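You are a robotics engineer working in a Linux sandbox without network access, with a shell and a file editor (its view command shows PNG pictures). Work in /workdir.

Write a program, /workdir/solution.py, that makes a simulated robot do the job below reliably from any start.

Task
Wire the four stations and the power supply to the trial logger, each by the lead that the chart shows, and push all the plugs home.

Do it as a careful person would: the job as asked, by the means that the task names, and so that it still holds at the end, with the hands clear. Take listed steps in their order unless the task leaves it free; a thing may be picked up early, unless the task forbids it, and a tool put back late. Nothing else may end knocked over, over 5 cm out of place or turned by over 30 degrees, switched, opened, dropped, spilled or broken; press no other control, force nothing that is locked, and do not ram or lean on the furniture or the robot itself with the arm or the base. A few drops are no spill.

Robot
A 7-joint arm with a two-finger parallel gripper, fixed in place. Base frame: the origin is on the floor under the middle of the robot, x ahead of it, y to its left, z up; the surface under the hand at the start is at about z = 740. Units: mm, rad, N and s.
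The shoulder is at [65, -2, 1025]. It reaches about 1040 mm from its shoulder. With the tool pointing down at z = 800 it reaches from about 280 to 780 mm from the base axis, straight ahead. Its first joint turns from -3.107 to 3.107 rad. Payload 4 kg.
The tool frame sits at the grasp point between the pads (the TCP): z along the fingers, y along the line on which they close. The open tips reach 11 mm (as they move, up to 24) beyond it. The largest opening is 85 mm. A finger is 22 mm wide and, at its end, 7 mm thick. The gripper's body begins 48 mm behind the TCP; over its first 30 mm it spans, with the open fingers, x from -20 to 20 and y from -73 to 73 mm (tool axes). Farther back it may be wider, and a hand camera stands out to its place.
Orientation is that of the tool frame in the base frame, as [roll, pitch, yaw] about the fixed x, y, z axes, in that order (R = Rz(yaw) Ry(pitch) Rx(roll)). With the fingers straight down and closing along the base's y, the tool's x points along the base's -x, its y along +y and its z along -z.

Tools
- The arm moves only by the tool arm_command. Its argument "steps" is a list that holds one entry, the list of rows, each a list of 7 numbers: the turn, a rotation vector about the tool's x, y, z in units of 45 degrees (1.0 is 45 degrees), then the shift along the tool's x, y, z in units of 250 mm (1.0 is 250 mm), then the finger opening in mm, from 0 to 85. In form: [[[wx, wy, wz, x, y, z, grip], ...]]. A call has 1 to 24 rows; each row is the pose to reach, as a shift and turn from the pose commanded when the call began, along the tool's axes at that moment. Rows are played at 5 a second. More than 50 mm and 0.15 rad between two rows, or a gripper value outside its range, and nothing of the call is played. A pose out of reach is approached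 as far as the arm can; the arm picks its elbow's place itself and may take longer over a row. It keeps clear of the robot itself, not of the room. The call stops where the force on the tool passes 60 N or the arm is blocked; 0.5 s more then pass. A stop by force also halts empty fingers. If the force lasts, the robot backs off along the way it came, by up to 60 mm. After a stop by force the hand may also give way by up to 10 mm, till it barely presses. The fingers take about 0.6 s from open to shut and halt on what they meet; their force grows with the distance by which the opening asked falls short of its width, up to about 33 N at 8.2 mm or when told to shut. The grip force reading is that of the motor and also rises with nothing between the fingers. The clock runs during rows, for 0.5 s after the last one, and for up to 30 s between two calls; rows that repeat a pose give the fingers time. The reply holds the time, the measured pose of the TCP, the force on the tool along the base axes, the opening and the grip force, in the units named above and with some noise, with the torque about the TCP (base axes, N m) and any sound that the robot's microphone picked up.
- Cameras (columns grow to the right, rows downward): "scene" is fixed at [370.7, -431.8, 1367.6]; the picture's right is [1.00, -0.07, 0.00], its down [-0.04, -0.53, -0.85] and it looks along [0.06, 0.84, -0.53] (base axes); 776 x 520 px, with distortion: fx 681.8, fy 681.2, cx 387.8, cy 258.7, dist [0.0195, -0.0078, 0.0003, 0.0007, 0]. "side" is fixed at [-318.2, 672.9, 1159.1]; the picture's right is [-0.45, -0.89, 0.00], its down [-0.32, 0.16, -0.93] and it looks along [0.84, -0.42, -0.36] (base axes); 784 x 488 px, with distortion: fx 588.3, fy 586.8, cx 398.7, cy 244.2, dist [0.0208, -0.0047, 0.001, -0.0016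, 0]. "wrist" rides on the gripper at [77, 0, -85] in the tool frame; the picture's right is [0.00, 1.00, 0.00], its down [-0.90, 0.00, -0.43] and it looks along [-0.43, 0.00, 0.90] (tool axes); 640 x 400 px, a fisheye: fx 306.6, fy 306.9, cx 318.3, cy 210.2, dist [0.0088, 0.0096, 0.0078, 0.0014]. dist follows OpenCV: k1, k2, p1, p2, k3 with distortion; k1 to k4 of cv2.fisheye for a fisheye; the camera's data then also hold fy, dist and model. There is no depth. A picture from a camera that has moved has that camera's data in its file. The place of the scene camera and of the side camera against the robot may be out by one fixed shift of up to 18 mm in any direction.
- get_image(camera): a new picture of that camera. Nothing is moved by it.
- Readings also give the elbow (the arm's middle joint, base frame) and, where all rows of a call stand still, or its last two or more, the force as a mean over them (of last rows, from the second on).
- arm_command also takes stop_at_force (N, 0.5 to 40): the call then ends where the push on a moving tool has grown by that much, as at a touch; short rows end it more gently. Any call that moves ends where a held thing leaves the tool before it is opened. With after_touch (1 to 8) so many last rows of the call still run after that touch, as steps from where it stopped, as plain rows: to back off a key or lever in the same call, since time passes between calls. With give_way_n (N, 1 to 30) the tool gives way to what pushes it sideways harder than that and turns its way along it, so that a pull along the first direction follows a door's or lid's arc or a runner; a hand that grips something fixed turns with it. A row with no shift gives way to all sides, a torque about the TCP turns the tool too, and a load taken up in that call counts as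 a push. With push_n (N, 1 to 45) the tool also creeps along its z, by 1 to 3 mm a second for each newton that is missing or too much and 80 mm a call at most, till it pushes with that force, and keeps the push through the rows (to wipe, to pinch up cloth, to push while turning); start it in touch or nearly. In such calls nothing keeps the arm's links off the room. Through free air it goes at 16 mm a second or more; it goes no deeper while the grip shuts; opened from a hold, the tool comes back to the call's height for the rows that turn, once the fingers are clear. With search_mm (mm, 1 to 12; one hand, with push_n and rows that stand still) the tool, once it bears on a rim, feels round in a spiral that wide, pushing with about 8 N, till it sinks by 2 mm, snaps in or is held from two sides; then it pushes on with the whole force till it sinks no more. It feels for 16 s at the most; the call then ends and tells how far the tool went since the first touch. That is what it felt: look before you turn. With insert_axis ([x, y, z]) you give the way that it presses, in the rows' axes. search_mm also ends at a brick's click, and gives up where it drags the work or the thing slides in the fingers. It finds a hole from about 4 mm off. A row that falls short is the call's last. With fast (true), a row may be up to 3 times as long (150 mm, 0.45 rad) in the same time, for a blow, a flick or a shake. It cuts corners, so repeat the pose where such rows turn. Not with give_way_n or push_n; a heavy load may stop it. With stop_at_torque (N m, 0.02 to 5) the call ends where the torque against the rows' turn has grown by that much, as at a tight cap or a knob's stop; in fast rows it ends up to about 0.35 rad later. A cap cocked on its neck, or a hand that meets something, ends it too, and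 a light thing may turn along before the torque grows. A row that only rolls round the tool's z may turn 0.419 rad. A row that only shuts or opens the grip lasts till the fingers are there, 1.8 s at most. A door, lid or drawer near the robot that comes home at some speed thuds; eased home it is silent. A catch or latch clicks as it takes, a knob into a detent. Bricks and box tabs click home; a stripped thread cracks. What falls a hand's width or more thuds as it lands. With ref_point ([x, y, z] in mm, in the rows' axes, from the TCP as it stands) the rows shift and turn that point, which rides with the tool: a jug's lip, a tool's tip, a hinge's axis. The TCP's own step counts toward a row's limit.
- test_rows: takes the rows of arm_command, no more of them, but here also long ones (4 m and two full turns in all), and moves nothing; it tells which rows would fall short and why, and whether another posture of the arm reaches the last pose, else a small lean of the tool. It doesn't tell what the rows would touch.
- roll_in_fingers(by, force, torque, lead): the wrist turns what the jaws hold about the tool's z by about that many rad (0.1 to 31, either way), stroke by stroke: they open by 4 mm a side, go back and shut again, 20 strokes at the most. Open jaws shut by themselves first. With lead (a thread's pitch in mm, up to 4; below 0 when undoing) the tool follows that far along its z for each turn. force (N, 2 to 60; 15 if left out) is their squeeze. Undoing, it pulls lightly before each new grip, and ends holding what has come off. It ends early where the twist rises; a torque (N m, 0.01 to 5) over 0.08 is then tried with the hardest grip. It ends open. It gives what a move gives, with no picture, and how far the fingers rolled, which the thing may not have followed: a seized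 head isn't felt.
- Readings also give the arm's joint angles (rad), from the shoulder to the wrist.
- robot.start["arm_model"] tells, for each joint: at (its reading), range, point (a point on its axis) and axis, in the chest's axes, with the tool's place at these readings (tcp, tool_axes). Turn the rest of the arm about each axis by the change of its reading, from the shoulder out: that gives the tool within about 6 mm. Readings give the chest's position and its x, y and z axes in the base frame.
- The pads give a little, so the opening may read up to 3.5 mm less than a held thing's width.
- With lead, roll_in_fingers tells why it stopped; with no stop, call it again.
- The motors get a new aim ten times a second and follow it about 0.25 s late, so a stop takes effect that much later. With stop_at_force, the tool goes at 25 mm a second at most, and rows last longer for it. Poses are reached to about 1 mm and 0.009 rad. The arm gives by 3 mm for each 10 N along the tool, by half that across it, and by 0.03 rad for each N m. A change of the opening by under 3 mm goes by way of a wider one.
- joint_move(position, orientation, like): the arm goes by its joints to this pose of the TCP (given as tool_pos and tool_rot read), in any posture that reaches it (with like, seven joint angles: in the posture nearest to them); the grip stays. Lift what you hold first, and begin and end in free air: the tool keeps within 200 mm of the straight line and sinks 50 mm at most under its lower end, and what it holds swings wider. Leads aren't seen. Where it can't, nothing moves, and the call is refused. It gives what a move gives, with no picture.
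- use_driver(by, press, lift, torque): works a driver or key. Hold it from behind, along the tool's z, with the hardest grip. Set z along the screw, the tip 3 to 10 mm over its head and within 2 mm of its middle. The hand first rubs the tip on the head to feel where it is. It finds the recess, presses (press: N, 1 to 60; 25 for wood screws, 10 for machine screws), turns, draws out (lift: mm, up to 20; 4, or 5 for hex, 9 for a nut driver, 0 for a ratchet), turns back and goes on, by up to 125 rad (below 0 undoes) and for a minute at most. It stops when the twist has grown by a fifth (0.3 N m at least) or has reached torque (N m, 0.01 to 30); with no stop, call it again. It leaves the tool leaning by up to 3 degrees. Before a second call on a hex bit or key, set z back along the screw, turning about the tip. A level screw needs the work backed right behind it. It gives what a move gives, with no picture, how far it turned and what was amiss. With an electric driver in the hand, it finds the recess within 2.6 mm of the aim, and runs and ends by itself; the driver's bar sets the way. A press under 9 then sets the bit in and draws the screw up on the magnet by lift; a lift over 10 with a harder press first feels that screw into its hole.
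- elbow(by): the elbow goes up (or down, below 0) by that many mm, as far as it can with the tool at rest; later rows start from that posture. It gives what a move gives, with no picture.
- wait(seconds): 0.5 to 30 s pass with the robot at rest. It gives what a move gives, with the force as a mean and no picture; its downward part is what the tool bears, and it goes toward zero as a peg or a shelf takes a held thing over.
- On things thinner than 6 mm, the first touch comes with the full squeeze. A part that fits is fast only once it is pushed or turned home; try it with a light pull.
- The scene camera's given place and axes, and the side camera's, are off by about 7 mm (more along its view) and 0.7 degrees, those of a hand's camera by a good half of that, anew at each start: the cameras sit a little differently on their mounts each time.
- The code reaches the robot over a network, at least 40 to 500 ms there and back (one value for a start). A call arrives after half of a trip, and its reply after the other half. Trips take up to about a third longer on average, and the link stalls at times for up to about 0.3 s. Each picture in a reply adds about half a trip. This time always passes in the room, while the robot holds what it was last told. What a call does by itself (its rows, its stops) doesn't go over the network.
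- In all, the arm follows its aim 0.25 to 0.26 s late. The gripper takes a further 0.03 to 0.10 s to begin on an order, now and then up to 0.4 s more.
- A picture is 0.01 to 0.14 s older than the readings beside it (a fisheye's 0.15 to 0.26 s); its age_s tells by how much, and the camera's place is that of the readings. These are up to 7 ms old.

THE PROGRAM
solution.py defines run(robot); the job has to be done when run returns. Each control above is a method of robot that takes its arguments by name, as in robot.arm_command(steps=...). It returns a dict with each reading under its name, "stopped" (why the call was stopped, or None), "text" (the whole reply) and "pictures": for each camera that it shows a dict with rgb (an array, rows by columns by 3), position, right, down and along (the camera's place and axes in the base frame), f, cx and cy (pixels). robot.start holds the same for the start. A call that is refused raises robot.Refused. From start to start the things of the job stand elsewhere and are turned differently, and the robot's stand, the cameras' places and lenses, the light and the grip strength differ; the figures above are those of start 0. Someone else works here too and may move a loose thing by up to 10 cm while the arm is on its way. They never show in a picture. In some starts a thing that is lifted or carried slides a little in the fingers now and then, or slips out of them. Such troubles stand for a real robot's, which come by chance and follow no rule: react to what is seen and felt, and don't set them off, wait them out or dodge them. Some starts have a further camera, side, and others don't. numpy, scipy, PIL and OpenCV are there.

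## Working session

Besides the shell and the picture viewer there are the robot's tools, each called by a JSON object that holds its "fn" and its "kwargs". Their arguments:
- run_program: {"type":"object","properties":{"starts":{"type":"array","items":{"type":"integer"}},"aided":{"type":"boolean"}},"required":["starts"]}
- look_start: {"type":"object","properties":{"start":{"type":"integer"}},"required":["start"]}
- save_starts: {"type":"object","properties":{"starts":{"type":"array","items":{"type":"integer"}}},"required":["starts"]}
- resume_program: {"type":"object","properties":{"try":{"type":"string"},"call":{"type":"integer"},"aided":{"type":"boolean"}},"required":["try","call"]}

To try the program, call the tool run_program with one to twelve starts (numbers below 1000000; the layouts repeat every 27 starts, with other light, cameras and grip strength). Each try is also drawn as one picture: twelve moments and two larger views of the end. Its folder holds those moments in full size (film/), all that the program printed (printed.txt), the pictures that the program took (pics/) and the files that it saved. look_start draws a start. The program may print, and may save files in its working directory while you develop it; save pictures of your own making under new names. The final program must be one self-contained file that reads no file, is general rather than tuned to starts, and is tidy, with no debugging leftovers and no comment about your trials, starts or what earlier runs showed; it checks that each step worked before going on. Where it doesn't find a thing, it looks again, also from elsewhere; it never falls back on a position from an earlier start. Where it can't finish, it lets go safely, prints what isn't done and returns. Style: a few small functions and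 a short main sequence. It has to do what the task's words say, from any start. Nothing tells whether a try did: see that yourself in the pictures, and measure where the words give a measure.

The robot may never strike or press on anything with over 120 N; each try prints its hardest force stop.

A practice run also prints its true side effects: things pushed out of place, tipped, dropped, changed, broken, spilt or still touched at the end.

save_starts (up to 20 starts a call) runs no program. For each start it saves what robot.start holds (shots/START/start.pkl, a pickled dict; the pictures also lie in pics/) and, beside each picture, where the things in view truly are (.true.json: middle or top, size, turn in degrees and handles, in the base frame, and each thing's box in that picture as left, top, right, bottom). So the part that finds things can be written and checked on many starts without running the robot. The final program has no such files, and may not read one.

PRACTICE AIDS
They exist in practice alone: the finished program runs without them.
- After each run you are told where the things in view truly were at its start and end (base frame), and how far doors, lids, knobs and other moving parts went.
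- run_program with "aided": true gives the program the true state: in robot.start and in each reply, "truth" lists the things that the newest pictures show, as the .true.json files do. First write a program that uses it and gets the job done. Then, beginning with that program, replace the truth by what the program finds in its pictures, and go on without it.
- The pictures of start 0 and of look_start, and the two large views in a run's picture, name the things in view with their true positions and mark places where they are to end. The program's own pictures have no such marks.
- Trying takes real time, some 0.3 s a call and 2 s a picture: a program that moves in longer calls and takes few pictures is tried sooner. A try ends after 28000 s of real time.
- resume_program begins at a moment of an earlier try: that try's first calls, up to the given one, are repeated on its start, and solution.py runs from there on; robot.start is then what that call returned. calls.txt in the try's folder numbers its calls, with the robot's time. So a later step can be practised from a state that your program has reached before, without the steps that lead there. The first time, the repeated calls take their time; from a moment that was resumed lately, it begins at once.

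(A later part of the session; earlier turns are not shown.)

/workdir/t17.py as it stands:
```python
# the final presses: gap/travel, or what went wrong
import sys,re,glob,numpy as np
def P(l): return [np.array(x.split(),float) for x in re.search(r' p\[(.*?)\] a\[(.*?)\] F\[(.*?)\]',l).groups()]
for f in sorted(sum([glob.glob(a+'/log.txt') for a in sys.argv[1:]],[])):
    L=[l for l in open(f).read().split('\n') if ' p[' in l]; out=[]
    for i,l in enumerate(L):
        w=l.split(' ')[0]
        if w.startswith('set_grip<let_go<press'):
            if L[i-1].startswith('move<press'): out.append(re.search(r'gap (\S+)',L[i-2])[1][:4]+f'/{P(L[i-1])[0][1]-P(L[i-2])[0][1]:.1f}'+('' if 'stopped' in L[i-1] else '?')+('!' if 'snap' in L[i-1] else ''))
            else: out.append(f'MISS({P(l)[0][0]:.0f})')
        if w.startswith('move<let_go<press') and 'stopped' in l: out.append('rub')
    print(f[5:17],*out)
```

```bash
cd /workdir && cat src/a_base.py src/b_survey.py
```

```text
"""Wire the four stations and the power supply to the trial logger.

The hand camera finds the logger, is calibrated on its sockets and then finds the stations.
Each plug is located in two pictures, picked up, carried to its socket and felt home.
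At the end all plugs are pressed once more and looked at.
Lengths are in mm and angles in degrees. Once the logger is found, places are in the bench
frame: x along the logger's face to the right, y into that face, z up from the table.
"""
import contextlib
import functools
import itertools
import time
from collections import namedtuple

import cv2
import numpy as np
from scipy.interpolate import interp1d
from scipy.ndimage import map_coordinates
from scipy.optimize import least_squares, minimize
from scipy.spatial.transform import Rotation

Kind = namedtuple("Kind", "width height pin round")
Plug = namedtuple("Plug", "colour pos heading score")
Socket = namedtuple("Socket", "name colour pos")
# offset: the plug in the tool frame; turn: 180 if the hand faces the other way; limp: on the cable;
# draw: how far the plug must be drawn back to come out from under wired leads
Grip = namedtuple("Grip", "pos angles width offset cost turn limp draw", defaults=(0, 0, False, 0))

JACK, USB, BARREL = Kind(14, 14, 30, True), Kind(17, 12, 9, False), Kind(14, 14, 10, True)
# The chart's columns from left to right: lead, its plugs, station, logger socket.
CHART = [("red", JACK, "TOUCH", "CH 1"), ("yellow", JACK, "ROTARY", "CH 2"),
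         ("green", JACK, "FORCE", "CH 3"), ("blue", USB, "READER", "DATA"),
         ("white", BARREL, "POWER", "DC IN")]
KINDS = {colour: kind for colour, kind, _, _ in CHART}
HUES = {"red": 0, "yellow": 50, "green": 128, "blue": 219}
ORDER = ["white", "blue", "green", "red", "yellow"]     # keeps wired cables off the loose plugs
BODY, CABLE = 30, 4                 # a plug body's length and a cable's thickness
TAIL = 25                           # the cable begins this far behind a plug's middle
LEAD, SLACK = 600, 430              # a lead's length, and the span that leaves it slack
PUSH = 20                           # N, twice what a socket's detent needs
TUG = 5                             # N, too little to pull a plug out of its socket
SOCKET_Z, SOCKET_PITCH = 40, 40
LOGGER, FLANGE = (215, 78, 69), (176, 98, 2)    # width, depth, height of the logger and its foot
STATION = [(34, 0, 70), (28, 8, 112), (12, 24, 152)]    # tiers: half width, set back, height
CHART_FOOT = 220                    # the chart leans back from about here
MAP_CORNER, MAP_SIZE = np.array([-580, -260]), (1160, 600)

TIP = 23.8                          # the nearly shut fingers end this far beyond the TCP
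# A finger and its links along the tool's z: z, thickness, half width.
FINGER = np.array([(-85, 52, 14), (-72, 52, 14), (-50, 44, 14), (-32, 37, 14), (-20, 28, 14),
                   (-8, 16, 13), (14, 14, 12), (18, 12, 12), (19.5, 7, 11), (TIP, 7, 11)])
HAND_BLOCKS = [((-20, -20, -30), (20, 20, -15)), ((-20, -30, -100), (20, 30, -45)),
               ((30, -13, -119), (99, 13, -84)), ((-53, -15, -122), (-32, 15, -85)),
               ((-40, -40, -125), (40, 40, -100)), ((-48, -48, -165), (80, 48, -140))]
CAMERA = np.array([77, 0, -85])     # the hand camera in the tool frame
PLAY = 7                            # how much wider than a thing the fingers open for it
GRIP_COSTS = [1 / 40, 1 / 30, 1 / 15, 1 / 10]   # of tilt, roll, lift and side step
UPPER_ARM, FOREARM, HAND = 421, 314, 310
REACH = 724                         # shoulder to wrist, with the elbow still a little bent
OVER_CABLES = 105                   # TCP height at which the fingers pass over every cable
HUB = np.array([0, -100, 270])      # free air in front of the logger
HIDDEN = 0.5                        # the score of a plug known only by its cable
SURE = 0.55                         # a plug that matches better than this is seen whole
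ROUNDS = 60                         # the most plugs that are taken up before giving in
PATIENCE = 9                        # after so many tries a plug is fetched by its lead's other end
INWARD = 90                         # heading of a plug that points into a socket
X, Y, Z = np.eye(3)


class Trouble(Exception):
    """A step did not work."""


# ---------------------------------------------------------------- geometry

def wrap(angle):
    return (angle + 180) % 360 - 180


def turned(heading, pitch=0, roll=0):
    """Axes of a thing whose x points along the heading, raised by pitch."""
    return Rotation.from_euler("ZXY", [heading, -roll, -pitch], degrees=True).as_matrix()


def way(heading):
    angle = np.radians(heading)
    return np.stack([np.cos(angle), np.sin(angle), 0 * angle], -1)


def hand_axes(angles):
    """Tool axes for (heading, tilt, roll): the camera trails, the fingers lean forward by tilt."""
    return turned(*angles) * [-1, 1, -1]


def corners(low, high):
    return np.array(list(itertools.product(*zip(low, high))), float)


def grid(low, high, spacing):
    """Points that fill a box, at most spacing apart."""
    lines = [np.linspace(a, b, int(np.ceil((b - a) / spacing)) + 1) for a, b in zip(low, high)]
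    return np.array(list(itertools.product(*lines)))


# ---------------------------------------------------------------- camera

class Shot:
    """A picture of the hand camera, placed in the working frame."""

    def __init__(self, data, origin, frame):
        self.data, self.rgb = data, data["rgb"]
        self.given_pos = (np.asarray(data["position"]) - origin) @ frame
        self.given_axes = np.array([data["right"], data["down"], data["along"]]) @ frame
        self.remount(np.zeros(6))

    def remount(self, mount):
        """Correct the camera's given place by a shift and a turn in its own axes."""
        self.pos = self.given_pos + mount[:3] @ self.given_axes
        self.axes = Rotation.from_rotvec(mount[3:], degrees=True).as_matrix().T @ self.given_axes
        return self

    def project(self, points):
        x, y, z = np.moveaxis((points - self.pos) @ self.axes.T, -1, 0)
        r, d = np.hypot(x, y) + 1e-9, self.data
        theta = np.arctan2(r, z)
        scale = theta * np.polyval([*d["dist"][::-1], 1], theta ** 2) / r
        return np.stack([d["f"] * x * scale + d["cx"], d["fy"] * y * scale + d["cy"]], -1)

    def flatten(self, corner, across, down, size):
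        """The picture as it falls on a plane, and the picture's pixel behind each of its own."""
        col, row = np.meshgrid(np.arange(size[0]), np.arange(size[1]))
        pixels = self.project(corner + col[..., None] * across + row[..., None] * down)
        pixels = pixels.astype(np.float32)
        return cv2.remap(self.rgb.astype(np.float32), pixels, None, cv2.INTER_LINEAR), pixels

    def cast(self, points, z):
        """Where points appear on the level plane at height z."""
        rays = points - self.pos
        return self.pos + rays * ((z - self.pos[2]) / np.minimum(rays[..., 2:], -1))


# ---------------------------------------------------------------- arm

class Arm:
    """Motion and readings in the working frame. The elbow is kept out to the right."""

    def __init__(self, robot):
        self.robot, self.reading = robot, robot.start
        self.origin, self.frame = 740 * Z, np.eye(3)
        self.base_shoulder = np.add(robot.start["chest position"], robot.start["arm_model"]["point"][1])
        self.mount, self.grip, self.heard = np.zeros(6), 85.0, ""

    def reframe(self, origin, heading):
        """Move the working frame to origin, with its y along heading."""
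        self.origin = self.origin + self.frame @ origin
        self.frame = self.frame @ turned(heading - INWARD)

    @property
    def base(self):
        return -self.origin @ self.frame

    @property
    def pos(self):
        return (np.array(self.reading["tool_pos"]) - self.origin) @ self.frame

    @property
    def axes(self):
        return self.frame.T @ Rotation.from_euler("xyz", self.reading["tool_rot"]).as_matrix()

    @property
    def angles(self):
        heading, roll, tilt = Rotation.from_matrix(self.axes * [-1, 1, -1]).as_euler("ZXY", degrees=True)
        return np.array([heading, -tilt, -roll])

    @property
    def force(self):
        return np.array(self.reading["ft_force"]) @ self.frame

    @property
    def gap(self):
        return self.reading["finger_gap"]

    @property
    def flipped(self):
        return self.reading["joint angles"][5] < 0

    def span(self, pos, angles):
        """From the shoulder to the wrist at this tool pose, along the base's axes."""
        return self.origin + self.frame @ (pos - HAND * hand_axes(angles)[:, 2]) - self.base_shoulder

    def posture(self, pos, angles, flipped):
        """Joint angles, roughly, for this tool pose with the elbow level."""
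        axes, span = self.frame @ hand_axes(angles), self.span(pos, angles)
        span *= min(1, REACH / np.linalg.norm(span))
        length = np.linalg.norm(span)
        along = (length ** 2 + UPPER_ARM ** 2 - FOREARM ** 2) / (2 * length)
        right = np.cross(span, Z) / np.hypot(*span[:2])
        upper = span * along / length + right * np.sqrt(UPPER_ARM ** 2 - along ** 2)
        fore = (span - upper) / FOREARM
        x, y, z = fore @ axes
        side = -1 if flipped else 1
        return np.array([np.arctan2(upper[1], upper[0]), 1.5, -1.6, np.arccos(fore @ upper / UPPER_ARM),
                         1.6 * side, np.arccos(z) * side, np.arctan2(y * side, x * side)])

    def sweeps(self, pos, angles):
        """Whether the straight way to this pose stays within reach."""
        turn = self.unwound(pos, angles) - self.angles
        spans = [self.span(self.pos + share * (pos - self.pos), self.angles + share * turn)
                 for share in np.linspace(0, 1, 12)]
        return np.linalg.norm(spans, axis=1).max() < REACH + 3

    def reaches(self, pos, angles, flipped):
        """Whether the arm gets to this pose, and to above it."""
        above = np.r_[pos[:2], max(pos[2], OVER_CABLES + 20)]
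        if not 300 < np.linalg.norm(self.span(above, angles)) < REACH:
            return False
        joints = self.posture(pos, angles, flipped)
        return abs(joints[5]) < 2.0 and abs(joints[6]) < 2.9

    def twists(self, start, end, flipped):
        """Whether the last joint has to go the long way round from one pose to the other."""
        needed = np.degrees(self.posture(*end, flipped)[6] - self.posture(*start, flipped)[6])
        return abs(needed - wrap(end[1][0] - start[1][0])) > 180

    def repose(self, pos, angles, flipped):
        """Go by the joints to about this pose in free air, with the wrist the given way round."""
        for attempt in range(12):
            place = pos + attempt % 4 * 12 * Z
            aim = np.add(angles, ((0, 12, -12)[attempt % 3], 0, 0))
            with contextlib.suppress(self.robot.Refused):
                self.reading = self.robot.joint_move(
                    position=(self.origin + self.frame @ place).tolist(),
                    orientation=Rotation.from_matrix(self.frame @ hand_axes(aim)).as_euler("xyz").tolist(),
                    like=self.posture(place, aim, flipped).tolist())
                return
            if attempt % 4 == 3:    # set out from somewhere else
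                self.move((self.pos + pos) / 2 + 20 * Z)
        raise Trouble("the arm found no way to turn its wrist over")

    def play(self, poses, **options):
        """One call through these (place, axes); True unless it was stopped."""
        pos, axes = self.pos, self.axes
        rows = [[*Rotation.from_matrix(axes.T @ a).as_rotvec(degrees=True) / 45,
                 *(p - pos) @ axes / 250, self.grip] for p, a in poses]
        self.reading = self.robot.arm_command(steps=[np.array(rows).tolist()], **options)
        self.heard += str(self.reading.get("heard", ""))
        return not self.reading["stopped"]

    def unwound(self, pos, angles):
        """The angles, with the heading reached by the turn that the last joint has room for."""
        turn = wrap(angles[0] - self.angles[0])
        needed = np.degrees(self.posture(pos, angles, self.flipped)[6] - self.reading["joint angles"][6])
        turn += 360 * round((needed - turn) / 360)
        return np.array([self.angles[0] + turn, *angles[1:]])

    def move(self, pos, angles=None, step=40, **options):
        """Go in a straight line, step mm a row at most; True if it got there."""
        pos0, angles0 = self.pos, self.angles
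        turn = np.zeros(3) if angles is None else self.unwound(pos, angles) - angles0
        count = int(max(np.linalg.norm(pos - pos0) / step, np.linalg.norm(turn) / 7.5)) + 1
        for shares in np.array_split(np.arange(1, count + 1) / count, count // 22 + 1):
            poses = [(pos0 + s * (pos - pos0), hand_axes(angles0 + s * turn)) for s in shares]
            if not self.play(poses, **options) or np.linalg.norm(self.pos - poses[-1][0]) > 14:
                return False
        return True

    def push(self, depth, force, angles=None):
        """Push along y up to this force. Where the arm stalls below it, its aim is taken back."""
        aim = self.pos + depth * Y
        self.move(aim, angles, step=3, stop_at_force=force)
        if not self.reading["stopped"]:
            self.move(2 * self.pos - aim)

    def settle(self, pos, angles):
        """Take out what a longer move has left of its error."""
        for _ in range(2):
            if np.linalg.norm(self.pos - pos) > 0.8 or np.abs(wrap(self.angles - angles)).max() > 0.4:
                self.move(pos, angles)

    def set_grip(self, opening):
        self.grip = float(opening)
        self.play([(self.pos, self.axes)] * 3)

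    def shoot(self):
        time.sleep(0.7)     # the picture is older than the readings, so the arm must have settled
        picture = self.robot.get_image(camera="wrist")["pictures"]["wrist"]
        return Shot(picture, self.origin, self.frame).remount(self.mount)


# ---------------------------------------------------------------- logger, stations and sockets

def spot_logger(shot, base):
    """(score, middle of the front's foot, inward heading) of the best logger-sized blue patch."""
    corner, step = np.r_[shot.pos[:2] - 600, LOGGER[2]], 4
    flat, _ = shot.flatten(corner, step * X, step * Y, (300, 300))
    blueness = np.log((flat[..., 2] + 4) / (flat[..., 0] + 4))
    blue = np.float32(blueness - np.median(blueness[flat.max(2) > 0]) > 0.35)
    offsets = np.dstack(np.meshgrid(*[np.arange(-36, 37) * step] * 2))
    found = []
    for heading in range(-90, 90, 3):
        depth, width = np.moveaxis(np.abs(offsets @ turned(heading)[:2, :2]), -1, 0)
        beyond = np.maximum(depth - LOGGER[1] / 2, width - LOGGER[0] / 2)
        top, rim = beyond < 0, (beyond >= 0) & (beyond < 18)
        _, score, _, at = cv2.minMaxLoc(cv2.filter2D(blue, -1, top / top.sum() - rim / rim.sum()))
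        middle = np.r_[corner[:2] + step * np.array(at), 0]
        heading += 180 * (turned(heading)[:, 0] @ (middle - base) < 0)
        found.append((score, middle - turned(heading)[:, 0] * LOGGER[1] / 2, heading))
    return max(found, key=lambda f: f[0])


def find_logger(arm):
    """Put the working frame roughly at the logger, looking round for it if need be."""
    found = [spot_logger(Shot(arm.robot.start["pictures"]["wrist"], arm.origin, arm.frame), arm.base)]
    for azimuth in (35, 10, 60, -15):
        if max(f[0] for f in found) > 0.72:
            break
        arm.repose(turned(azimuth) @ [440, 0, 330], (azimuth, 10, 0), True)
        found.append(spot_logger(arm.shoot(), arm.base))
    score, origin, heading = max(found, key=lambda f: f[0])
    if score < 0.55:
        raise Trouble("the logger was not found")
    arm.reframe(origin, heading)
    arm.repose(HUB, (INWARD, 25, 0), True)
    score, origin, heading = spot_logger(arm.shoot(), arm.base)
    if score > 0.65:
        arm.reframe(origin, heading)


def find_holes(shot, left, right, depth):
    """Socket openings on the upright plane y = depth as (place, is a slot), from left to right."""
    corner, step = np.array([left, depth, SOCKET_Z + 30]), 0.5
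    flat, _ = shot.flatten(corner, step * X, -step * Z, (int((right - left) / step), 120))
    grey = cv2.GaussianBlur(flat.mean(2), (0, 0), 1)
    ring = cv2.ellipse(np.zeros((31, 47), np.uint8), (23, 15), (22, 14), 0, 0, 360, 1)
    panel, hole = cv2.erode(grey, ring), cv2.dilate(grey, np.ones((5, 5)))
    contrast = (panel - hole) / (panel + 20)
    holes = []
    while contrast.max() > 0.15:
        row, col = np.unravel_index(contrast.argmax(), contrast.shape)
        contrast[:, max(col - 40, 0):col + 40] = 0
        dark = np.uint8(grey < (panel[row, col] + hole[row, col]) / 2)
        _, labels, stats, centres = cv2.connectedComponentsWithStats(dark)
        (width, height, area), centre = stats[labels[row, col], 2:] * step, centres[labels[row, col]]
        if 4.5 < width < 18 and 4 < height < 11 and area * step > 0.6 * width * height:
            holes.append((corner + step * (centre[0] * X - centre[1] * Z), width > 11))
    return sorted(holes, key=lambda h: h[0][0])


def face(arm, place, angles, distance):
    """Take a picture with the fingers pointing at a place from this far off."""
    if not arm.move(place - hand_axes(angles) @ [10, 0, distance], angles):
        raise Trouble("the hand was stopped on its way")
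    return arm.shoot()


def number_holes(holes):
    """{column of the chart: place} for the holes that stand in one row with the logger's slot."""
    first = [kind for _, kind, _, _ in CHART].index(USB)
    rows = [{}]
    for anchor in (place for place, slot in holes if slot):
        rows.append({})
        for place, slot in holes:
            steps = (place - anchor) / SOCKET_PITCH
            column = first + round(steps[0])
            if 0 <= column < len(CHART) and slot == (column == first) \
                    and abs(steps[0] - round(steps[0])) < 0.2 and abs(steps[2]) < 0.15:
                rows[-1][column] = place
    return max(rows, key=len)


def calibrate(arm):
    """Fit the camera's mount and the logger's place to its sockets, seen from many sides."""
    row = np.outer(np.arange(-2, 3) * SOCKET_PITCH, X)
    seen = []
    views = [(0, 38, 0), (32, 22, 0), (10, 18, -25), (0, 3, 0), (-10, 18, 25), (-32, 22, 0),
             (20, 32, 12), (-20, 32, -12), (18, 10, 10), (-18, 10, -10)]
    for turn, tilt, roll in views:
        shot = face(arm, SOCKET_Z * Z, (INWARD + turn, tilt, roll), 95)
        holes = number_holes(find_holes(shot, -125, 125, 0))
        if len(holes) >= 3:
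            seen.append((shot, list(holes), shot.project(np.array(list(holes.values())))))
        if len(seen) == 6:
            break
    if len(seen) < 4:
        raise Trouble("the logger's sockets were not found")

    def misses(guess):
        sockets = row @ turned(guess[9]).T + guess[6:9] + SOCKET_Z * Z
        errors = [shot.remount(guess[:6]).project(sockets[columns]) - pixels
                  for shot, columns, pixels in seen]
        return np.r_[np.ravel(np.vstack(errors)), guess[:6] * [.03, .03, .02, .4, .4, .4]]

    fit = least_squares(misses, np.zeros(10), loss="soft_l1", f_scale=0.4)
    if np.median(np.abs(fit.fun)) > 0.8:
        raise Trouble("the views of the logger's sockets do not agree")
    arm.mount = fit.x[:6]
    arm.reframe(fit.x[6:9], INWARD + fit.x[9])
    return list(row + SOCKET_Z * Z)


def find_edge(arm):
    """How far in front of the logger the table ends: where the brightness steps down most."""
    arm.move(np.array([0, -110, 220]), (INWARD, 0, 0))
    flat, _ = arm.shoot().flatten(np.array([-200, -250, 0]), X, Y, (400, 130))
    profile = np.median(flat.mean(2), axis=1)
    return int(np.argmax(np.abs(profile[4:] - profile[:-4]))) + 2 - 250


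def find_stations(arm):
    """The stations' sockets from left to right, looked for on both sides of the logger."""
    slots = [not kind.round for _, kind, _, _ in CHART]
    found = []
    for across in (300, -255, 380, 220, -190, -320):
        place = np.array([across, LOGGER[1] * 0.8, SOCKET_Z])
        arm.move(np.r_[arm.pos[0], -60, 160])
        shot = face(arm, place, (INWARD, 35, 15 * (across > 0)), 115)
        for hole, slot in find_holes(shot, across - 140, across + 140, place[1]):
            socket = shot.cast(hole, SOCKET_Z)
            new = all(abs(socket[0] - other[0]) > 25 for other, _ in found)
            if new and abs(socket[0]) > LOGGER[0] / 2 + 25 and abs(hole[2] - SOCKET_Z) < 15:
                found.append((socket, slot))
        found.sort(key=lambda f: f[0][0])
        if [slot for _, slot in found] == slots:
            return [socket for socket, _ in found]
    raise Trouble("the stations' sockets were not found")
```

```bash
cd /workdir && cat src/c_vision.py src/d_bench.py
```

```text
# ---------------------------------------------------------------- leads

class View:
    """A picture flattened onto the level plane at height z and sorted into the leads' colours."""

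    def __init__(self, shot, bench, z):
        self.shot, self.z = shot, z
        rgb, pixels = shot.flatten(np.r_[MAP_CORNER, z], X, Y, MAP_SIZE)
        across, down = np.moveaxis(np.abs(pixels - [320, 200]), -1, 0)
        fingers = (pixels[..., 1] > 250) & (np.abs(across - 170) < 95)
        hidden = np.uint8((across > 305) | (down > 197) | fingers)
        seated = [np.add(s.pos, [(-10, -44, -9), (10, 0, 9)]) for s in bench.filled if z < SOCKET_Z]
        for (left, front, bottom), high in bench.boxes + seated:
            outline = shot.cast(corners((left, front, max(bottom, z)), high), z)[:, :2] - MAP_CORNER
            cv2.fillConvexPoly(hidden, cv2.convexHull(np.int32(outline.clip(-9999, 9999))), 1)
        self.seen = cv2.dilate(hidden, np.ones((5, 5))) == 0
        self.spots = np.moveaxis(np.indices(hidden.shape)[::-1], 0, -1) + MAP_CORNER
        self.near = self.seen & (np.linalg.norm(self.spots - shot.pos[:2], axis=2) < 1.2 * shot.pos[2])
        edge = shot.cast(np.array([0, bench.edge + 4, 0]), z)[1]
        on_table = self.seen & (self.spots[..., 1] > edge) & (self.spots[..., 1] < CHART_FOOT)
        glare = burnt_out(rgb) * self.seen
        rgb /= np.median(rgb[on_table & (np.linalg.norm(pixels - [320, 100], axis=2) < 170)], axis=0)
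        hue, saturation, value = cv2.split(cv2.cvtColor(rgb, cv2.COLOR_RGB2HSV))
        grey, plain = rgb.mean(2), self.seen & (saturation < 0.2)
        level = np.ones_like(grey)      # the table's own brightness, place by place
        for low, high, size in ((0.55, 1.8, 71), (0.8, 1.12, 41), (0.85, 1.08, 31)):
            table = np.float32(on_table & plain & (grey > low * level) & (grey < high * level))
            total, share = (cv2.blur(image, (size, size)) for image in (grey * table, table))
            level = (total + 0.02 * level) / (share + 0.02)
        self.masks = {"white": np.maximum(np.clip((grey / level - 1.06) / 0.1, 0, 1) * plain, glare)}
        for colour, own_hue in HUES.items():
            vivid = saturation * (self.seen & (value > 0.25 * level) & (np.abs(wrap(hue - own_hue)) < 24))
            peak = cv2.dilate(cv2.blur(vivid, (5, 5)), np.ones((13, 13))).clip(0.42, 0.75)
            self.masks[colour] = np.clip((vivid / peak - 0.48) / 0.22, 0, 1)

    def match(self, colour, x, y, heading):
        """How well a plug at this place covers its colour, and no more than that: 1 at best."""
        kind, axes = KINDS[colour], way(np.array([heading, heading + 90]))[:, :2]
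        points, weights = outline_weights(kind)
        slant = np.abs(axes @ ([x, y] - self.shot.pos[:2])) / self.shot.pos[2]
        stretch = 1 + 0.7 * slant * kind.height / [BODY, kind.width]    # its sides show too
        return read(self.masks[colour], points * stretch @ axes + [x, y]) @ weights

    def fit(self, colour, pos):
        """The best-matching plug near a place."""
        starts = [np.r_[pos[:2] + shift * way(heading)[:2], heading]
                  for heading in range(0, 360, 15) for shift in (-7, 0, 7)]
        start = max(starts, key=lambda s: self.match(colour, *s))
        fits = [minimize(lambda s: -self.match(colour, *s), s, method="Nelder-Mead", options={
            "initial_simplex": s + np.vstack([np.zeros(3), np.diag([3, 3, 8])]), "xatol": 0.1})
                for s in (start, start + [0, 0, 180])]
        best = min(fits, key=lambda f: f.fun)
        pos, heading = np.r_[best.x[:2], self.z], wrap(best.x[2])
        runs_on = read(self.masks[colour], pos + np.outer(np.arange(29, 45), way(heading))).mean()
        return Plug(colour, self.shot.cast(pos, KINDS[colour].height / 2), heading, -best.fun - 0.3 * runs_on)

    def plugs(self, colour):
        """Everything of this colour that looks like a plug."""
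        blobs, found = cv2.GaussianBlur(self.masks[colour], (0, 0), 4) * self.near, []
        on_chart = self.spots[..., 1] > CHART_FOOT - 55 * (colour in ("white", "blue"))
        blobs[on_chart] = 0
        for _ in range(25):
            _, strength, _, at = cv2.minMaxLoc(blobs)
            if strength < 0.58:
                break
            cv2.circle(blobs, at, 14, 0, -1)
            found.append(self.fit(colour, MAP_CORNER + at))
        return [plug for plug in found if plug.score > 0.42]

    def standing_out(self, socket):
        """How far the socket's plug is from home, by its rear end; infinite if none is seen."""
        patch = socket.pos + grid((-12, -70, 0), (12, -12, 0), 0.5)
        seen = np.pad(read(self.masks[socket.colour], patch).reshape(49, -1), ((20, 20), (0, 0)))
        widths = cv2.morphologyEx(seen, cv2.MORPH_CLOSE, np.ones((15, 1))).sum(0) / 2
        wide = np.convolve(widths > (KINDS[socket.colour].width + 9) / 2, np.ones(17), "valid") == 17
        slant = (socket.pos - BODY * Y - self.shot.pos) / (self.z - self.shot.pos[2])
        return 70 - np.argmax(wide) / 2 - BODY - 3 * abs(slant[1]) if wide.any() else np.inf


def burnt_out(rgb):
    """What is fully white within sharp rims of shade: in glare nothing else shows a white lead."""
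    grey, tint = rgb.min(2), cv2.dilate(np.ptp(rgb, axis=2), np.ones((9, 9)))
    rims = (grey > 247) & (grey - cv2.erode(grey, np.ones((5, 5))) > 10) & (tint < 50)
    disc = cv2.getStructuringElement(cv2.MORPH_ELLIPSE, (17, 17))
    within = np.clip((grey - 244) / 7, 0, 1) * cv2.morphologyEx(np.uint8(rims), cv2.MORPH_CLOSE, disc)
    return cv2.morphologyEx(within, cv2.MORPH_OPEN, np.ones((3, 3)))


def read(image, points, order=1):
    """The values of a map of the table at these places."""
    col, row = np.moveaxis(points[..., :2] - MAP_CORNER, -1, 0)
    return map_coordinates(image, [row, col], order=order, mode="nearest")


@functools.cache
def outline_weights(kind):
    """Points in and round a plug seen from above, and what its colour counts at each."""
    points = grid((-35.5, -11.5), (19.5, 11.5), 1)
    along, across = points[:, 0], np.abs(points[:, 1])
    beyond = np.maximum(np.abs(along) - BODY / 2, across - kind.width / 2)
    tail = (along < -BODY / 2) & (across < np.interp(along, [-26, -24, -15], [2, 3, 4.5]))
    inside = (beyond < 0) | tail
    around = ~inside & (beyond < 4.5)
    ends = around & (across < kind.width / 2)
    ahead = ends & (along > 0) & ((across > 3) | (kind is JACK))
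    zones = [(1, inside), (-0.55, around & ~ends), (-0.3, ahead), (-0.3, ends & (along < 0))]
    weights = sum(weight * zone / zone.sum() for weight, zone in zones)
    return points[weights != 0], weights[weights != 0]


def trace(mask, plug):
    """Points 6 mm apart along the cable that leaves a plug."""
    heading, turns = plug.heading + 180, np.arange(-30, 31, 5)
    path = [np.r_[plug.pos[:2], CABLE / 2] + TAIL * way(heading)]
    while len(path) < 36:
        rays = way(heading + turns)[:, None] * np.arange(3, 22, 2)[:, None]
        support = read(mask, path[-1] + rays).mean(1) - 0.003 * np.abs(turns)
        if support.max() < 0.2:
            break
        heading += np.average(turns, weights=np.maximum(support - 0.8 * support.max(), 0))
        path.append(path[-1] + 6 * way(heading))
        across = path[-1] + np.outer(np.arange(-3, 4), way(heading + 90))
        path[-1] = np.average(across, axis=0, weights=read(mask, across) + 0.1)


def distinct(plugs):
    """The best match of each group that lies on one spot, the best first."""
    kept = []
    for plug in sorted(plugs, key=lambda p: -p.score):
        if all(np.linalg.norm(plug.pos - other.pos) > 13 for other in kept):
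            kept.append(plug)
    return kept


# ---------------------------------------------------------------- what is known of the bench

class Bench:
    """The sockets, what sits in them, the loose plugs, and the height of all that on the table."""

    def __init__(self, logger_places, station_places, edge):
        self.edge = edge
        self.sockets = [Socket(name, colour, tuple(place))
                        for (colour, _, *names), *places in zip(CHART, station_places, logger_places)
                        for name, place in zip(names, places)]
        self.boxes = [[(-width / 2, 0, 0), (width / 2, depth, top)] for width, depth, top in (LOGGER, FLANGE)]
        for x, y, _ in station_places:
            for half, front, top in STATION:
                self.boxes.append([(x - half, y + front, 0), (x + half, y + 76, top)])
        self.boxes += [[(-330, CHART_FOOT + 0.4 * z, 0), (330, 450, z + 20)] for z in range(0, 260, 20)]
        self.filled = {}        # for each wired socket, the grip and wrist with which its plug went home
        self.loose, self.tried, self.gripped = [], [], []
        self.cables = {colour: np.zeros(MAP_SIZE[::-1], np.float32) for colour in KINDS}
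        self.map_heights()

    def free(self, colour=None):
        return [s for s in self.sockets if s not in self.filled and colour in (None, s.colour)]

    def half_wired(self):
        """The free sockets of the leads that have one end plugged in."""
        return [socket for socket in self.free() if len(self.free(socket.colour)) == 1]

    def tries(self, plug, within=20):
        """How often a plug of this lead has been tried here since one was last wired."""
        return sum(p.colour == plug.colour and np.linalg.norm(p.pos - plug.pos) < within
                   for p in self.tried)

    def note_cables(self, view, afresh=False):
        for colour, mask in view.masks.items():
            self.cables[colour] = np.where(view.near, mask, 0 if afresh else self.cables[colour])

    def map_heights(self, without=None):
        """Draw anew the maps of what is solid and of the cables, leaving out one loose plug."""
        masks = {colour: np.float32(mask > 0.7) for colour, mask in self.cables.items()}
        self.heights = np.zeros(MAP_SIZE[::-1], np.float32)
        for plug in self.loose:
            kind, place = KINDS[plug.colour], (plug.pos, plug.heading)
            if plug is without or plug.score > SURE:
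                stamp(masks[plug.colour], *place, -26, 19, kind.width / 2 + 3, 0)
                stamp(masks["white"], *place, 15, 19 + kind.pin, kind.width / 2, 0)
            if plug is not without:
                stamp(self.heights, *place, -24, BODY / 2 + kind.pin, 2, 10)
                stamp(self.heights, *place, -15, 15, kind.width / 2 - 2, kind.height)
        for socket in self.filled:
            stamp(self.heights, socket.pos, INWARD, -55, 0, 10, SOCKET_Z + 9)
        for (left, front, _), (right, back, top) in sorted(self.boxes, key=lambda box: box[1][2]):
            stamp(self.heights, (left + right) / 2 * X, INWARD, front - 2, back + 2,
                  (right - left) / 2 + 2, top + 3)
        self.clutter = cv2.GaussianBlur(np.max(list(masks.values()), axis=0), (0, 0), 1.5)

    def clear(self, points):
        return bool((points[..., 2] > read(self.heights, points, order=0)).all())

    def fits(self, pos, angles, opening):
        """Whether the hand has room at this pose."""
        return self.clear(pos + hand_points(opening) @ hand_axes(angles).T)

    def crossed(self, colour, pos, heading, half_width):
        """Whether another lead than this one runs between fingers that stand at pos."""
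        patch = pos + grid((-11, -half_width, 0), (11, half_width, 0), 1) @ turned(heading).T
        return any(np.mean(read(mask, patch) > 0.7) > 0.06
                   for other, mask in self.cables.items() if other != colour)

    def candidates(self, colour, seen):
        """The best of these plugs first; a lead's last plug is sought by its cable if none is any good."""
        seen = [plug for plug in seen if plug.colour == colour]
        lost = len(self.free(colour)) == 1 and all(plug.score < HIDDEN for plug in seen)
        return distinct(seen + (self.hidden(colour) if lost else []))

    def hidden(self, colour):
        """The plug that must lie there if its cable runs in under a seated plug and doesn't come out."""
        mask, poses = cv2.dilate(self.cables[colour], np.ones((3, 3))), []
        for socket in self.filled:
            if socket.colour == colour:
                stamp(mask, socket.pos, INWARD, -110, 0, 25, 0)
            else:
                x, y, _ = socket.pos
                poses += itertools.product(x + np.r_[-21:22:3], y - np.r_[8:42:3], range(0, 360, 15))
        poses, lengths = np.reshape(poses, (-1, 3)), np.arange(-70, 80, 2.5)
        zones = [(1, lengths > TAIL), (0.15, np.abs(lengths) <= BODY / 2), (-0.6, lengths < -TAIL)]
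        scores = read(mask, poses[:, None] - lengths[:, None] * way(poses[:, 2:]))
        scores = scores @ sum(weight * zone / zone.sum() for weight, zone in zones)
        if scores.max(initial=0) < 0.65:
            return []
        x, y, heading = poses[scores.argmax()]
        return [Plug(colour, np.array([x, y, KINDS[colour].height / 2]), wrap(heading), HIDDEN)]

    def overlaid(self, plug):
        """How far behind a plug's middle wired leads and their plugs lie across it or its cable."""
        kind, cable = KINDS[plug.colour], trace(self.cables[plug.colour], plug)
        known = np.r_[-50, TAIL + 6 * np.arange(len(cable))]
        lengths = np.arange(-BODY / 2 - kind.pin, known[-1], 1.5)
        spine = interp1d(known, np.vstack([plug.pos + 50 * way(plug.heading), cable]), axis=0)(lengths)
        beside_pin = np.outer(lengths < -BODY / 2, way(plug.heading + 90)) * (kind.width / 2 + 1)
        cover = [read(self.cables[colour], spine + side * beside_pin)
                 for colour in {s.colour for s in self.filled} - {plug.colour} for side in (1, -1)]
        cover += [(np.abs(spine - s.pos + BODY * Y)[:, :2] < (13, BODY)).all(1) for s in self.filled]
        return lengths[np.max([0 * lengths, *cover], axis=0) > 0.7]

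    def snag(self, pos, angles, opening):
        """The risk that the fingers come down on a cable, which may lie flat or hang in the air."""
        points = pos + hand_points(opening) @ hand_axes(angles).T
        weights = np.interp(points[:, 2], [3.5, 5, 40, 50], [1, 0.35, 0.15, 0])
        return (weights * read(self.clutter, points) ** 2).max()


def stamp(image, pos, heading, start, end, half_width, value):
    """Fill a strip that runs along a heading through pos, in a map of the table."""
    outline = corners((start, -half_width), (end, half_width))[[0, 1, 3, 2]]
    outline = outline @ turned(heading)[:2, :2].T + pos[:2] - MAP_CORNER
    cv2.fillConvexPoly(image, np.int32(outline.round()), float(value))


@functools.cache
def hand_points(opening):
    """Points all over the hand, in the tool frame."""
    parts = [grid(low, high, 11) for low, high in HAND_BLOCKS]
    for z in np.r_[TIP, 21, 18.5:-86:-5]:
        thickness, half = (np.interp(z, FINGER[:, 0], FINGER[:, i]) for i in (1, 2))
        finger = grid((-half, opening / 2, z), (half, opening / 2 + thickness, z), 4 if z > 5 else 12)
        parts += [finger, finger * [1, -1, 1]]
    return np.vstack(parts)


# ---------------------------------------------------------------- planning

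def wrists(arm):
    return arm.flipped, not arm.flipped


def grips(bench, point, heading, width, tilts, rolls=(0,), lifts=(0,)):
    """The grips with room for the hand on a thing that lies at point; the first choices cost least."""
    opening = width + PLAY
    tips = corners((-11, -opening / 2 - 7, TIP), (11, opening / 2 + 7, TIP))
    for tilt, roll in itertools.product(tilts, rolls):
        angles = np.array([heading, tilt, roll], float)
        axes = hand_axes(angles)
        for lift, side in itertools.product(lifts, (0, 2, -2)):
            depth = TIP + (0.8 + lift - point[2] - (tips @ axes[2]).min()) / axes[2, 2]
            pos = point + axes @ [0, side, depth - TIP]
            if depth > -1.3 and bench.fits(pos, angles, opening):
                cost = np.abs([tilt - tilts[0], roll, lift, side]) @ GRIP_COSTS
                cost += 4 * bench.snag(pos, angles, opening)
                cost += 1.5 * sum(np.linalg.norm(pos - earlier) < 4.5 for earlier in bench.gripped)
                yield Grip(pos, angles, width, (point - pos) @ axes, cost)


def from_under(grip, plug, length, overlaid):
    """A grip this far behind the plug's middle, allowing for the wired leads that lie across."""
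    ahead, caught = overlaid[overlaid < length], any((overlaid > length - 14) & (overlaid < length + 40))
    draw = ahead.max() + BODY / 2 + KINDS[plug.colour].pin + 8 if len(ahead) else 0
    return grip._replace(draw=draw, cost=grip.cost + draw / 200 + 2.5 * caught)


def body_grips(bench, plug, turn=0):
    """The grips on a plug's body where no other lead lies over it, the best first."""
    kind, overlaid, found = KINDS[plug.colour], bench.overlaid(plug), []
    tilts, rolls = (15, 8, 22, 29, 2), (0, 7, -7, 13, -13) + (19, -19) * kind.round
    for length in (2, 8, 13) if plug.score > SURE else ():
        point = plug.pos - length * way(plug.heading)
        if not bench.crossed(plug.colour, point, plug.heading, 3):
            for grip in grips(bench, point, plug.heading + turn, kind.width, tilts, rolls, (0, CABLE)):
                grip = grip._replace(offset=(plug.pos - grip.pos) @ hand_axes(grip.angles), turn=turn,
                                     cost=grip.cost + (length - 2) / 16)
                found.append(from_under(grip, plug, length, overlaid))
    return sorted(found, key=lambda grip: grip.cost)


def cable_grips(bench, plug):
    """The grips on the cable behind a plug, which counts as lying straight ahead of them."""
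    cable, overlaid = trace(bench.cables[plug.colour], plug), bench.overlaid(plug)
    for k in range(2, len(cable) - 1):
        (x, y, _), length = cable[k - 1] - cable[k + 1], TAIL + 6 * k
        heading = np.degrees(np.arctan2(y, x))
        straight = np.r_[cable[k][:2], plug.pos[2]] + length * way(heading)
        cost = abs(length - 43) / 60 + 2.5 * bench.crossed(plug.colour, cable[k], heading, 8)
        for turn, width in itertools.product((0, 180), (CABLE + 5, CABLE)):
            for grip in grips(bench, cable[k], heading + turn, width, (2, 10)):
                grip = grip._replace(offset=(straight - grip.pos) @ hand_axes(grip.angles), turn=turn,
                                     cost=grip.cost + cost + 0.5 * (width == CABLE), limp=True)
                yield from_under(grip, plug, length, overlaid)


def pin_grips(bench, plug):
    """The grips on a plug's pin, if that is a long one."""
    pin, overlaid = plug.pos + (BODY + 3) * way(plug.heading), bench.overlaid(plug)
    for turn in (0, 180) if KINDS[plug.colour] is JACK and plug.score > SURE else ():
        for grip in grips(bench, pin, plug.heading + turn, 10, (8, 2, 15), (0, 7, -7, 13, -13)):
            offset = (plug.pos - grip.pos) @ hand_axes(grip.angles)
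            grip = grip._replace(offset=offset, turn=turn, cost=grip.cost + 1)
            yield from_under(grip, plug, -BODY, overlaid)


def moving_grips(arm, bench, plug):
    """(grip, wrist) by which a plug can be moved elsewhere, the best first."""
    found = [*cable_grips(bench, plug), *pin_grips(bench, plug),
             *body_grips(bench, plug), *body_grips(bench, plug, 180)]
    return ((grip, flipped) for grip in sorted(found, key=lambda g: g.cost) for flipped in wrists(arm)
            if grip.pos[1] > bench.edge + 5 and arm.reaches(grip.pos, grip.angles, flipped))


def seat(socket, grip, angles):
    """Where the TCP is when the plug in this grip is home in the socket."""
    return socket.pos - (BODY / 2 + 0.8) * Y - hand_axes(angles) @ grip.offset


def seat_angles(arm, bench, grip, socket, flipped):
    """The hand's angles for pushing the plug in this grip home; None if none will do."""
    for roll in (0, 10, 18, 25, 32, -10, -18) if KINDS[socket.colour].round else (0,):
        angles = (INWARD, grip.angles[1], roll)
        pos = seat(socket, grip, angles)
        if arm.reaches(pos, angles, flipped) and bench.fits(pos, angles, grip.width + PLAY):
            return None if arm.twists(grip[:2], (pos, angles), flipped) else angles
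    return None


def plan_transfer(arm, bench, found, socket):
    """(grip, wrist, angles at the socket) for the first of these grips that will do; or None."""
    for grip, flipped in itertools.product(found, wrists(arm)):
        if arm.reaches(grip.pos, grip.angles, flipped):
            if angles := seat_angles(arm, bench, grip, socket, flipped):
                return grip, flipped, angles
    return None


def crowding(bench, plug, socket):
    """How much wiring this plug to this socket would get in the way of the other loose plugs."""
    others = [p for p in bench.loose if p is not plug]
    cost = 3 * sum(abs(p.pos[0] - socket.pos[0]) < 45 and -85 < p.pos[1] - socket.pos[1] < 0 for p in others)
    for twin in (p for p in others if p.colour == plug.colour):
        on_the_left = (plug.pos - twin.pos) @ way(plug.heading + 90) > 0
        cost += 0.4 * (on_the_left != (socket == min(bench.free(plug.colour), key=lambda s: s.pos[0])))
        sweep = 70 if np.linalg.norm(socket.pos - plug.pos) > 250 else 38
        cost += 6 * (twin.pos[1] < min(plug.pos[1], bench.edge + sweep))    # it would go off the table
    for wired in (s for s in bench.filled if s.colour == plug.colour):
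        ends = np.array([wired.pos, socket.pos]) - 85 * Y
        sag = np.sqrt(max((LEAD / 2 - 75) ** 2 - np.sum((ends[0] - ends[1]) ** 2) / 4, 0))
        cable = np.linspace(ends, ends.mean(0) - sag * Y, 30).reshape(-1, 3)
        cost += 4 * sum(np.linalg.norm((cable - p.pos)[:, :2], axis=1).min() < 35 for p in others)
    return cost


def choose(arm, bench):
    """The loose plug and the socket to deal with next."""
    options = []
    for plug in bench.loose:
        bench.map_heights(without=plug)
        found, free = body_grips(bench, plug), bench.free(plug.colour)
        doubt = 20 * max(0.58 - plug.score, 0) + bench.tries(plug) + bench.tries(plug, np.inf)
        for socket in free:
            plan = plan_transfer(arm, bench, [grip for grip in found if grip.cost < 2], socket)
            if plan:
                cost = plan[0].cost
            else:
                cost = 1.2 + min(next((g.cost for g, _ in moving_grips(arm, bench, plug)), 6), 6) / 2
            cost += crowding(bench, plug, socket) + doubt
            cost += 2 * ORDER.index(plug.colour) + 3 * len(free) - 0.2 * (socket.pos[1] > 0)
            options.append((cost, plug, socket))
    return min(options, key=lambda option: option[0])[1:]


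def awkwardness(arm, bench, colour, pos, heading):
    """How badly a plug would lie here for being wired; infinite if it could not be."""
    angles = (heading, 15, 0)
    hand = pos - (TIP - 3) * hand_axes(angles)[:, 2]
    slack = all(np.linalg.norm(s.pos - pos) < SLACK for s in bench.filled if s.colour == colour)
    if not (slack and any(arm.reaches(hand, angles, flipped) for flipped in wrists(arm))
            and bench.fits(hand + CABLE * Z, angles, KINDS[colour].width + PLAY + 10)):
        return np.inf
    near = pos + grid((-30, -30, 0), (24, 30, 0), 3) @ turned(heading).T
    round_about = pos + grid((-60, -60, 0), (70, 60, 0), 5) @ turned(heading).T
    covered = np.maximum(read(bench.clutter, near), read(bench.heights, near, order=0) > 0)
    return (1000 * covered.mean() + 3 * max(bench.edge + 100 - pos[1], 0)
            + 60 * np.minimum(read(bench.heights, round_about, order=0), 20).mean())


def plan_put_down(arm, bench, plug, grip, flipped):
    """The hand's pose for laying the held plug down on a free spot nearby; None if there is none."""
    heading = grip.angles[0] + grip.turn
    spots = grid((-380, bench.edge + 55, plug.pos[2]), (380, 10, plug.pos[2]), 20)
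    options = sorted((np.linalg.norm(spot - plug.pos) + 1.5 * abs(turn)
                      + abs(wrap(heading + turn - INWARD)) / 2, turn, tuple(spot))
                     for turn in range(-90, 91, 30) for spot in spots)
    best = (np.inf, None)
    for cost, turn, spot in options:
        if cost > best[0]:
            break
        angles = (grip.angles[0] + turn, grip.angles[1], 0)
        pos = spot - hand_axes(angles) @ (grip.offset * [1, 0, 1])
        if pos[1] > bench.edge + 15 and np.linalg.norm(spot - plug.pos) > 30 \
                and arm.reaches(pos, angles, flipped) and not arm.twists(grip[:2], (pos, angles), flipped) \
                and bench.fits(pos + CABLE * Z, angles, grip.width + PLAY):
            cost += awkwardness(arm, bench, plug.colour, np.array(spot), heading + turn)
            best = min(best, (cost, (pos, angles)), key=lambda option: option[0])
    return best[1]
```

```bash
cd /workdir && ls runs/028_start451 && python3 t17.py 'runs/028_start451' 2>&1 | cut -c1-200 | head -40; python3 t17.py 'runs/028_start437' 2>&1 | cut -c1-200 | head -40
```

```text
b014.pkl
b017.pkl
b020.pkl
b023.pkl
b026.pkl
b027.pkl
b030.pkl
b033.pkl
b036.pkl
b039.pkl
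b042.pkl
b045.pkl
b048.pkl
b049.pkl
b052.pkl
calls.txt
film
film.png
log.txt
pics
printed.txt
s001.pkl
s002.pkl
s003.pkl
s004.pkl
s005.pkl
s006.pkl
s007.pkl
s008.pkl
s009.pkl
s010.pkl
s011.pkl
s012.pkl
s013.pkl
s014.pkl
s015.pkl
s016.pkl
s017.pkl
s018.pkl
s019.pkl
s020.pkl
s021.pkl
s022.pkl
s023.pkl
s024.pkl
s025.pkl
s026.pkl
s027.pkl
s028.pkl
s029.pkl
s030.pkl
s031.pkl
s032.pkl
s033.pkl
s034.pkl
s035.pkl
s036.pkl
s037.pkl
s038.pkl
s039.pkl
s040.pkl
s041.pkl
s042.pkl
s043.pkl
s044.pkl
s045.pkl
s046.pkl
s047.pkl
s048.pkl
s049.pkl
s050.pkl
s051.pkl
s052.pkl
s053.pkl
s054.pkl
s055.pkl
s056.pkl
s057.pkl
s058.pkl
s059.pkl
s060.pkl
s061.pkl
s062.pkl
s063.pkl
s064.pkl
s065.pkl
s066.pkl
solution.py
028_start451 MISS(-305) MISS(-205) MISS(-81) MISS(-40) MISS(0) MISS(37) MISS(81) MISS(199) MISS(299) MISS(398)
028_start437 MISS(-307) MISS(-205) MISS(-80) MISS(-42) MISS(-1) MISS(37) MISS(80) MISS(192) MISS(298) MISS(391)
```

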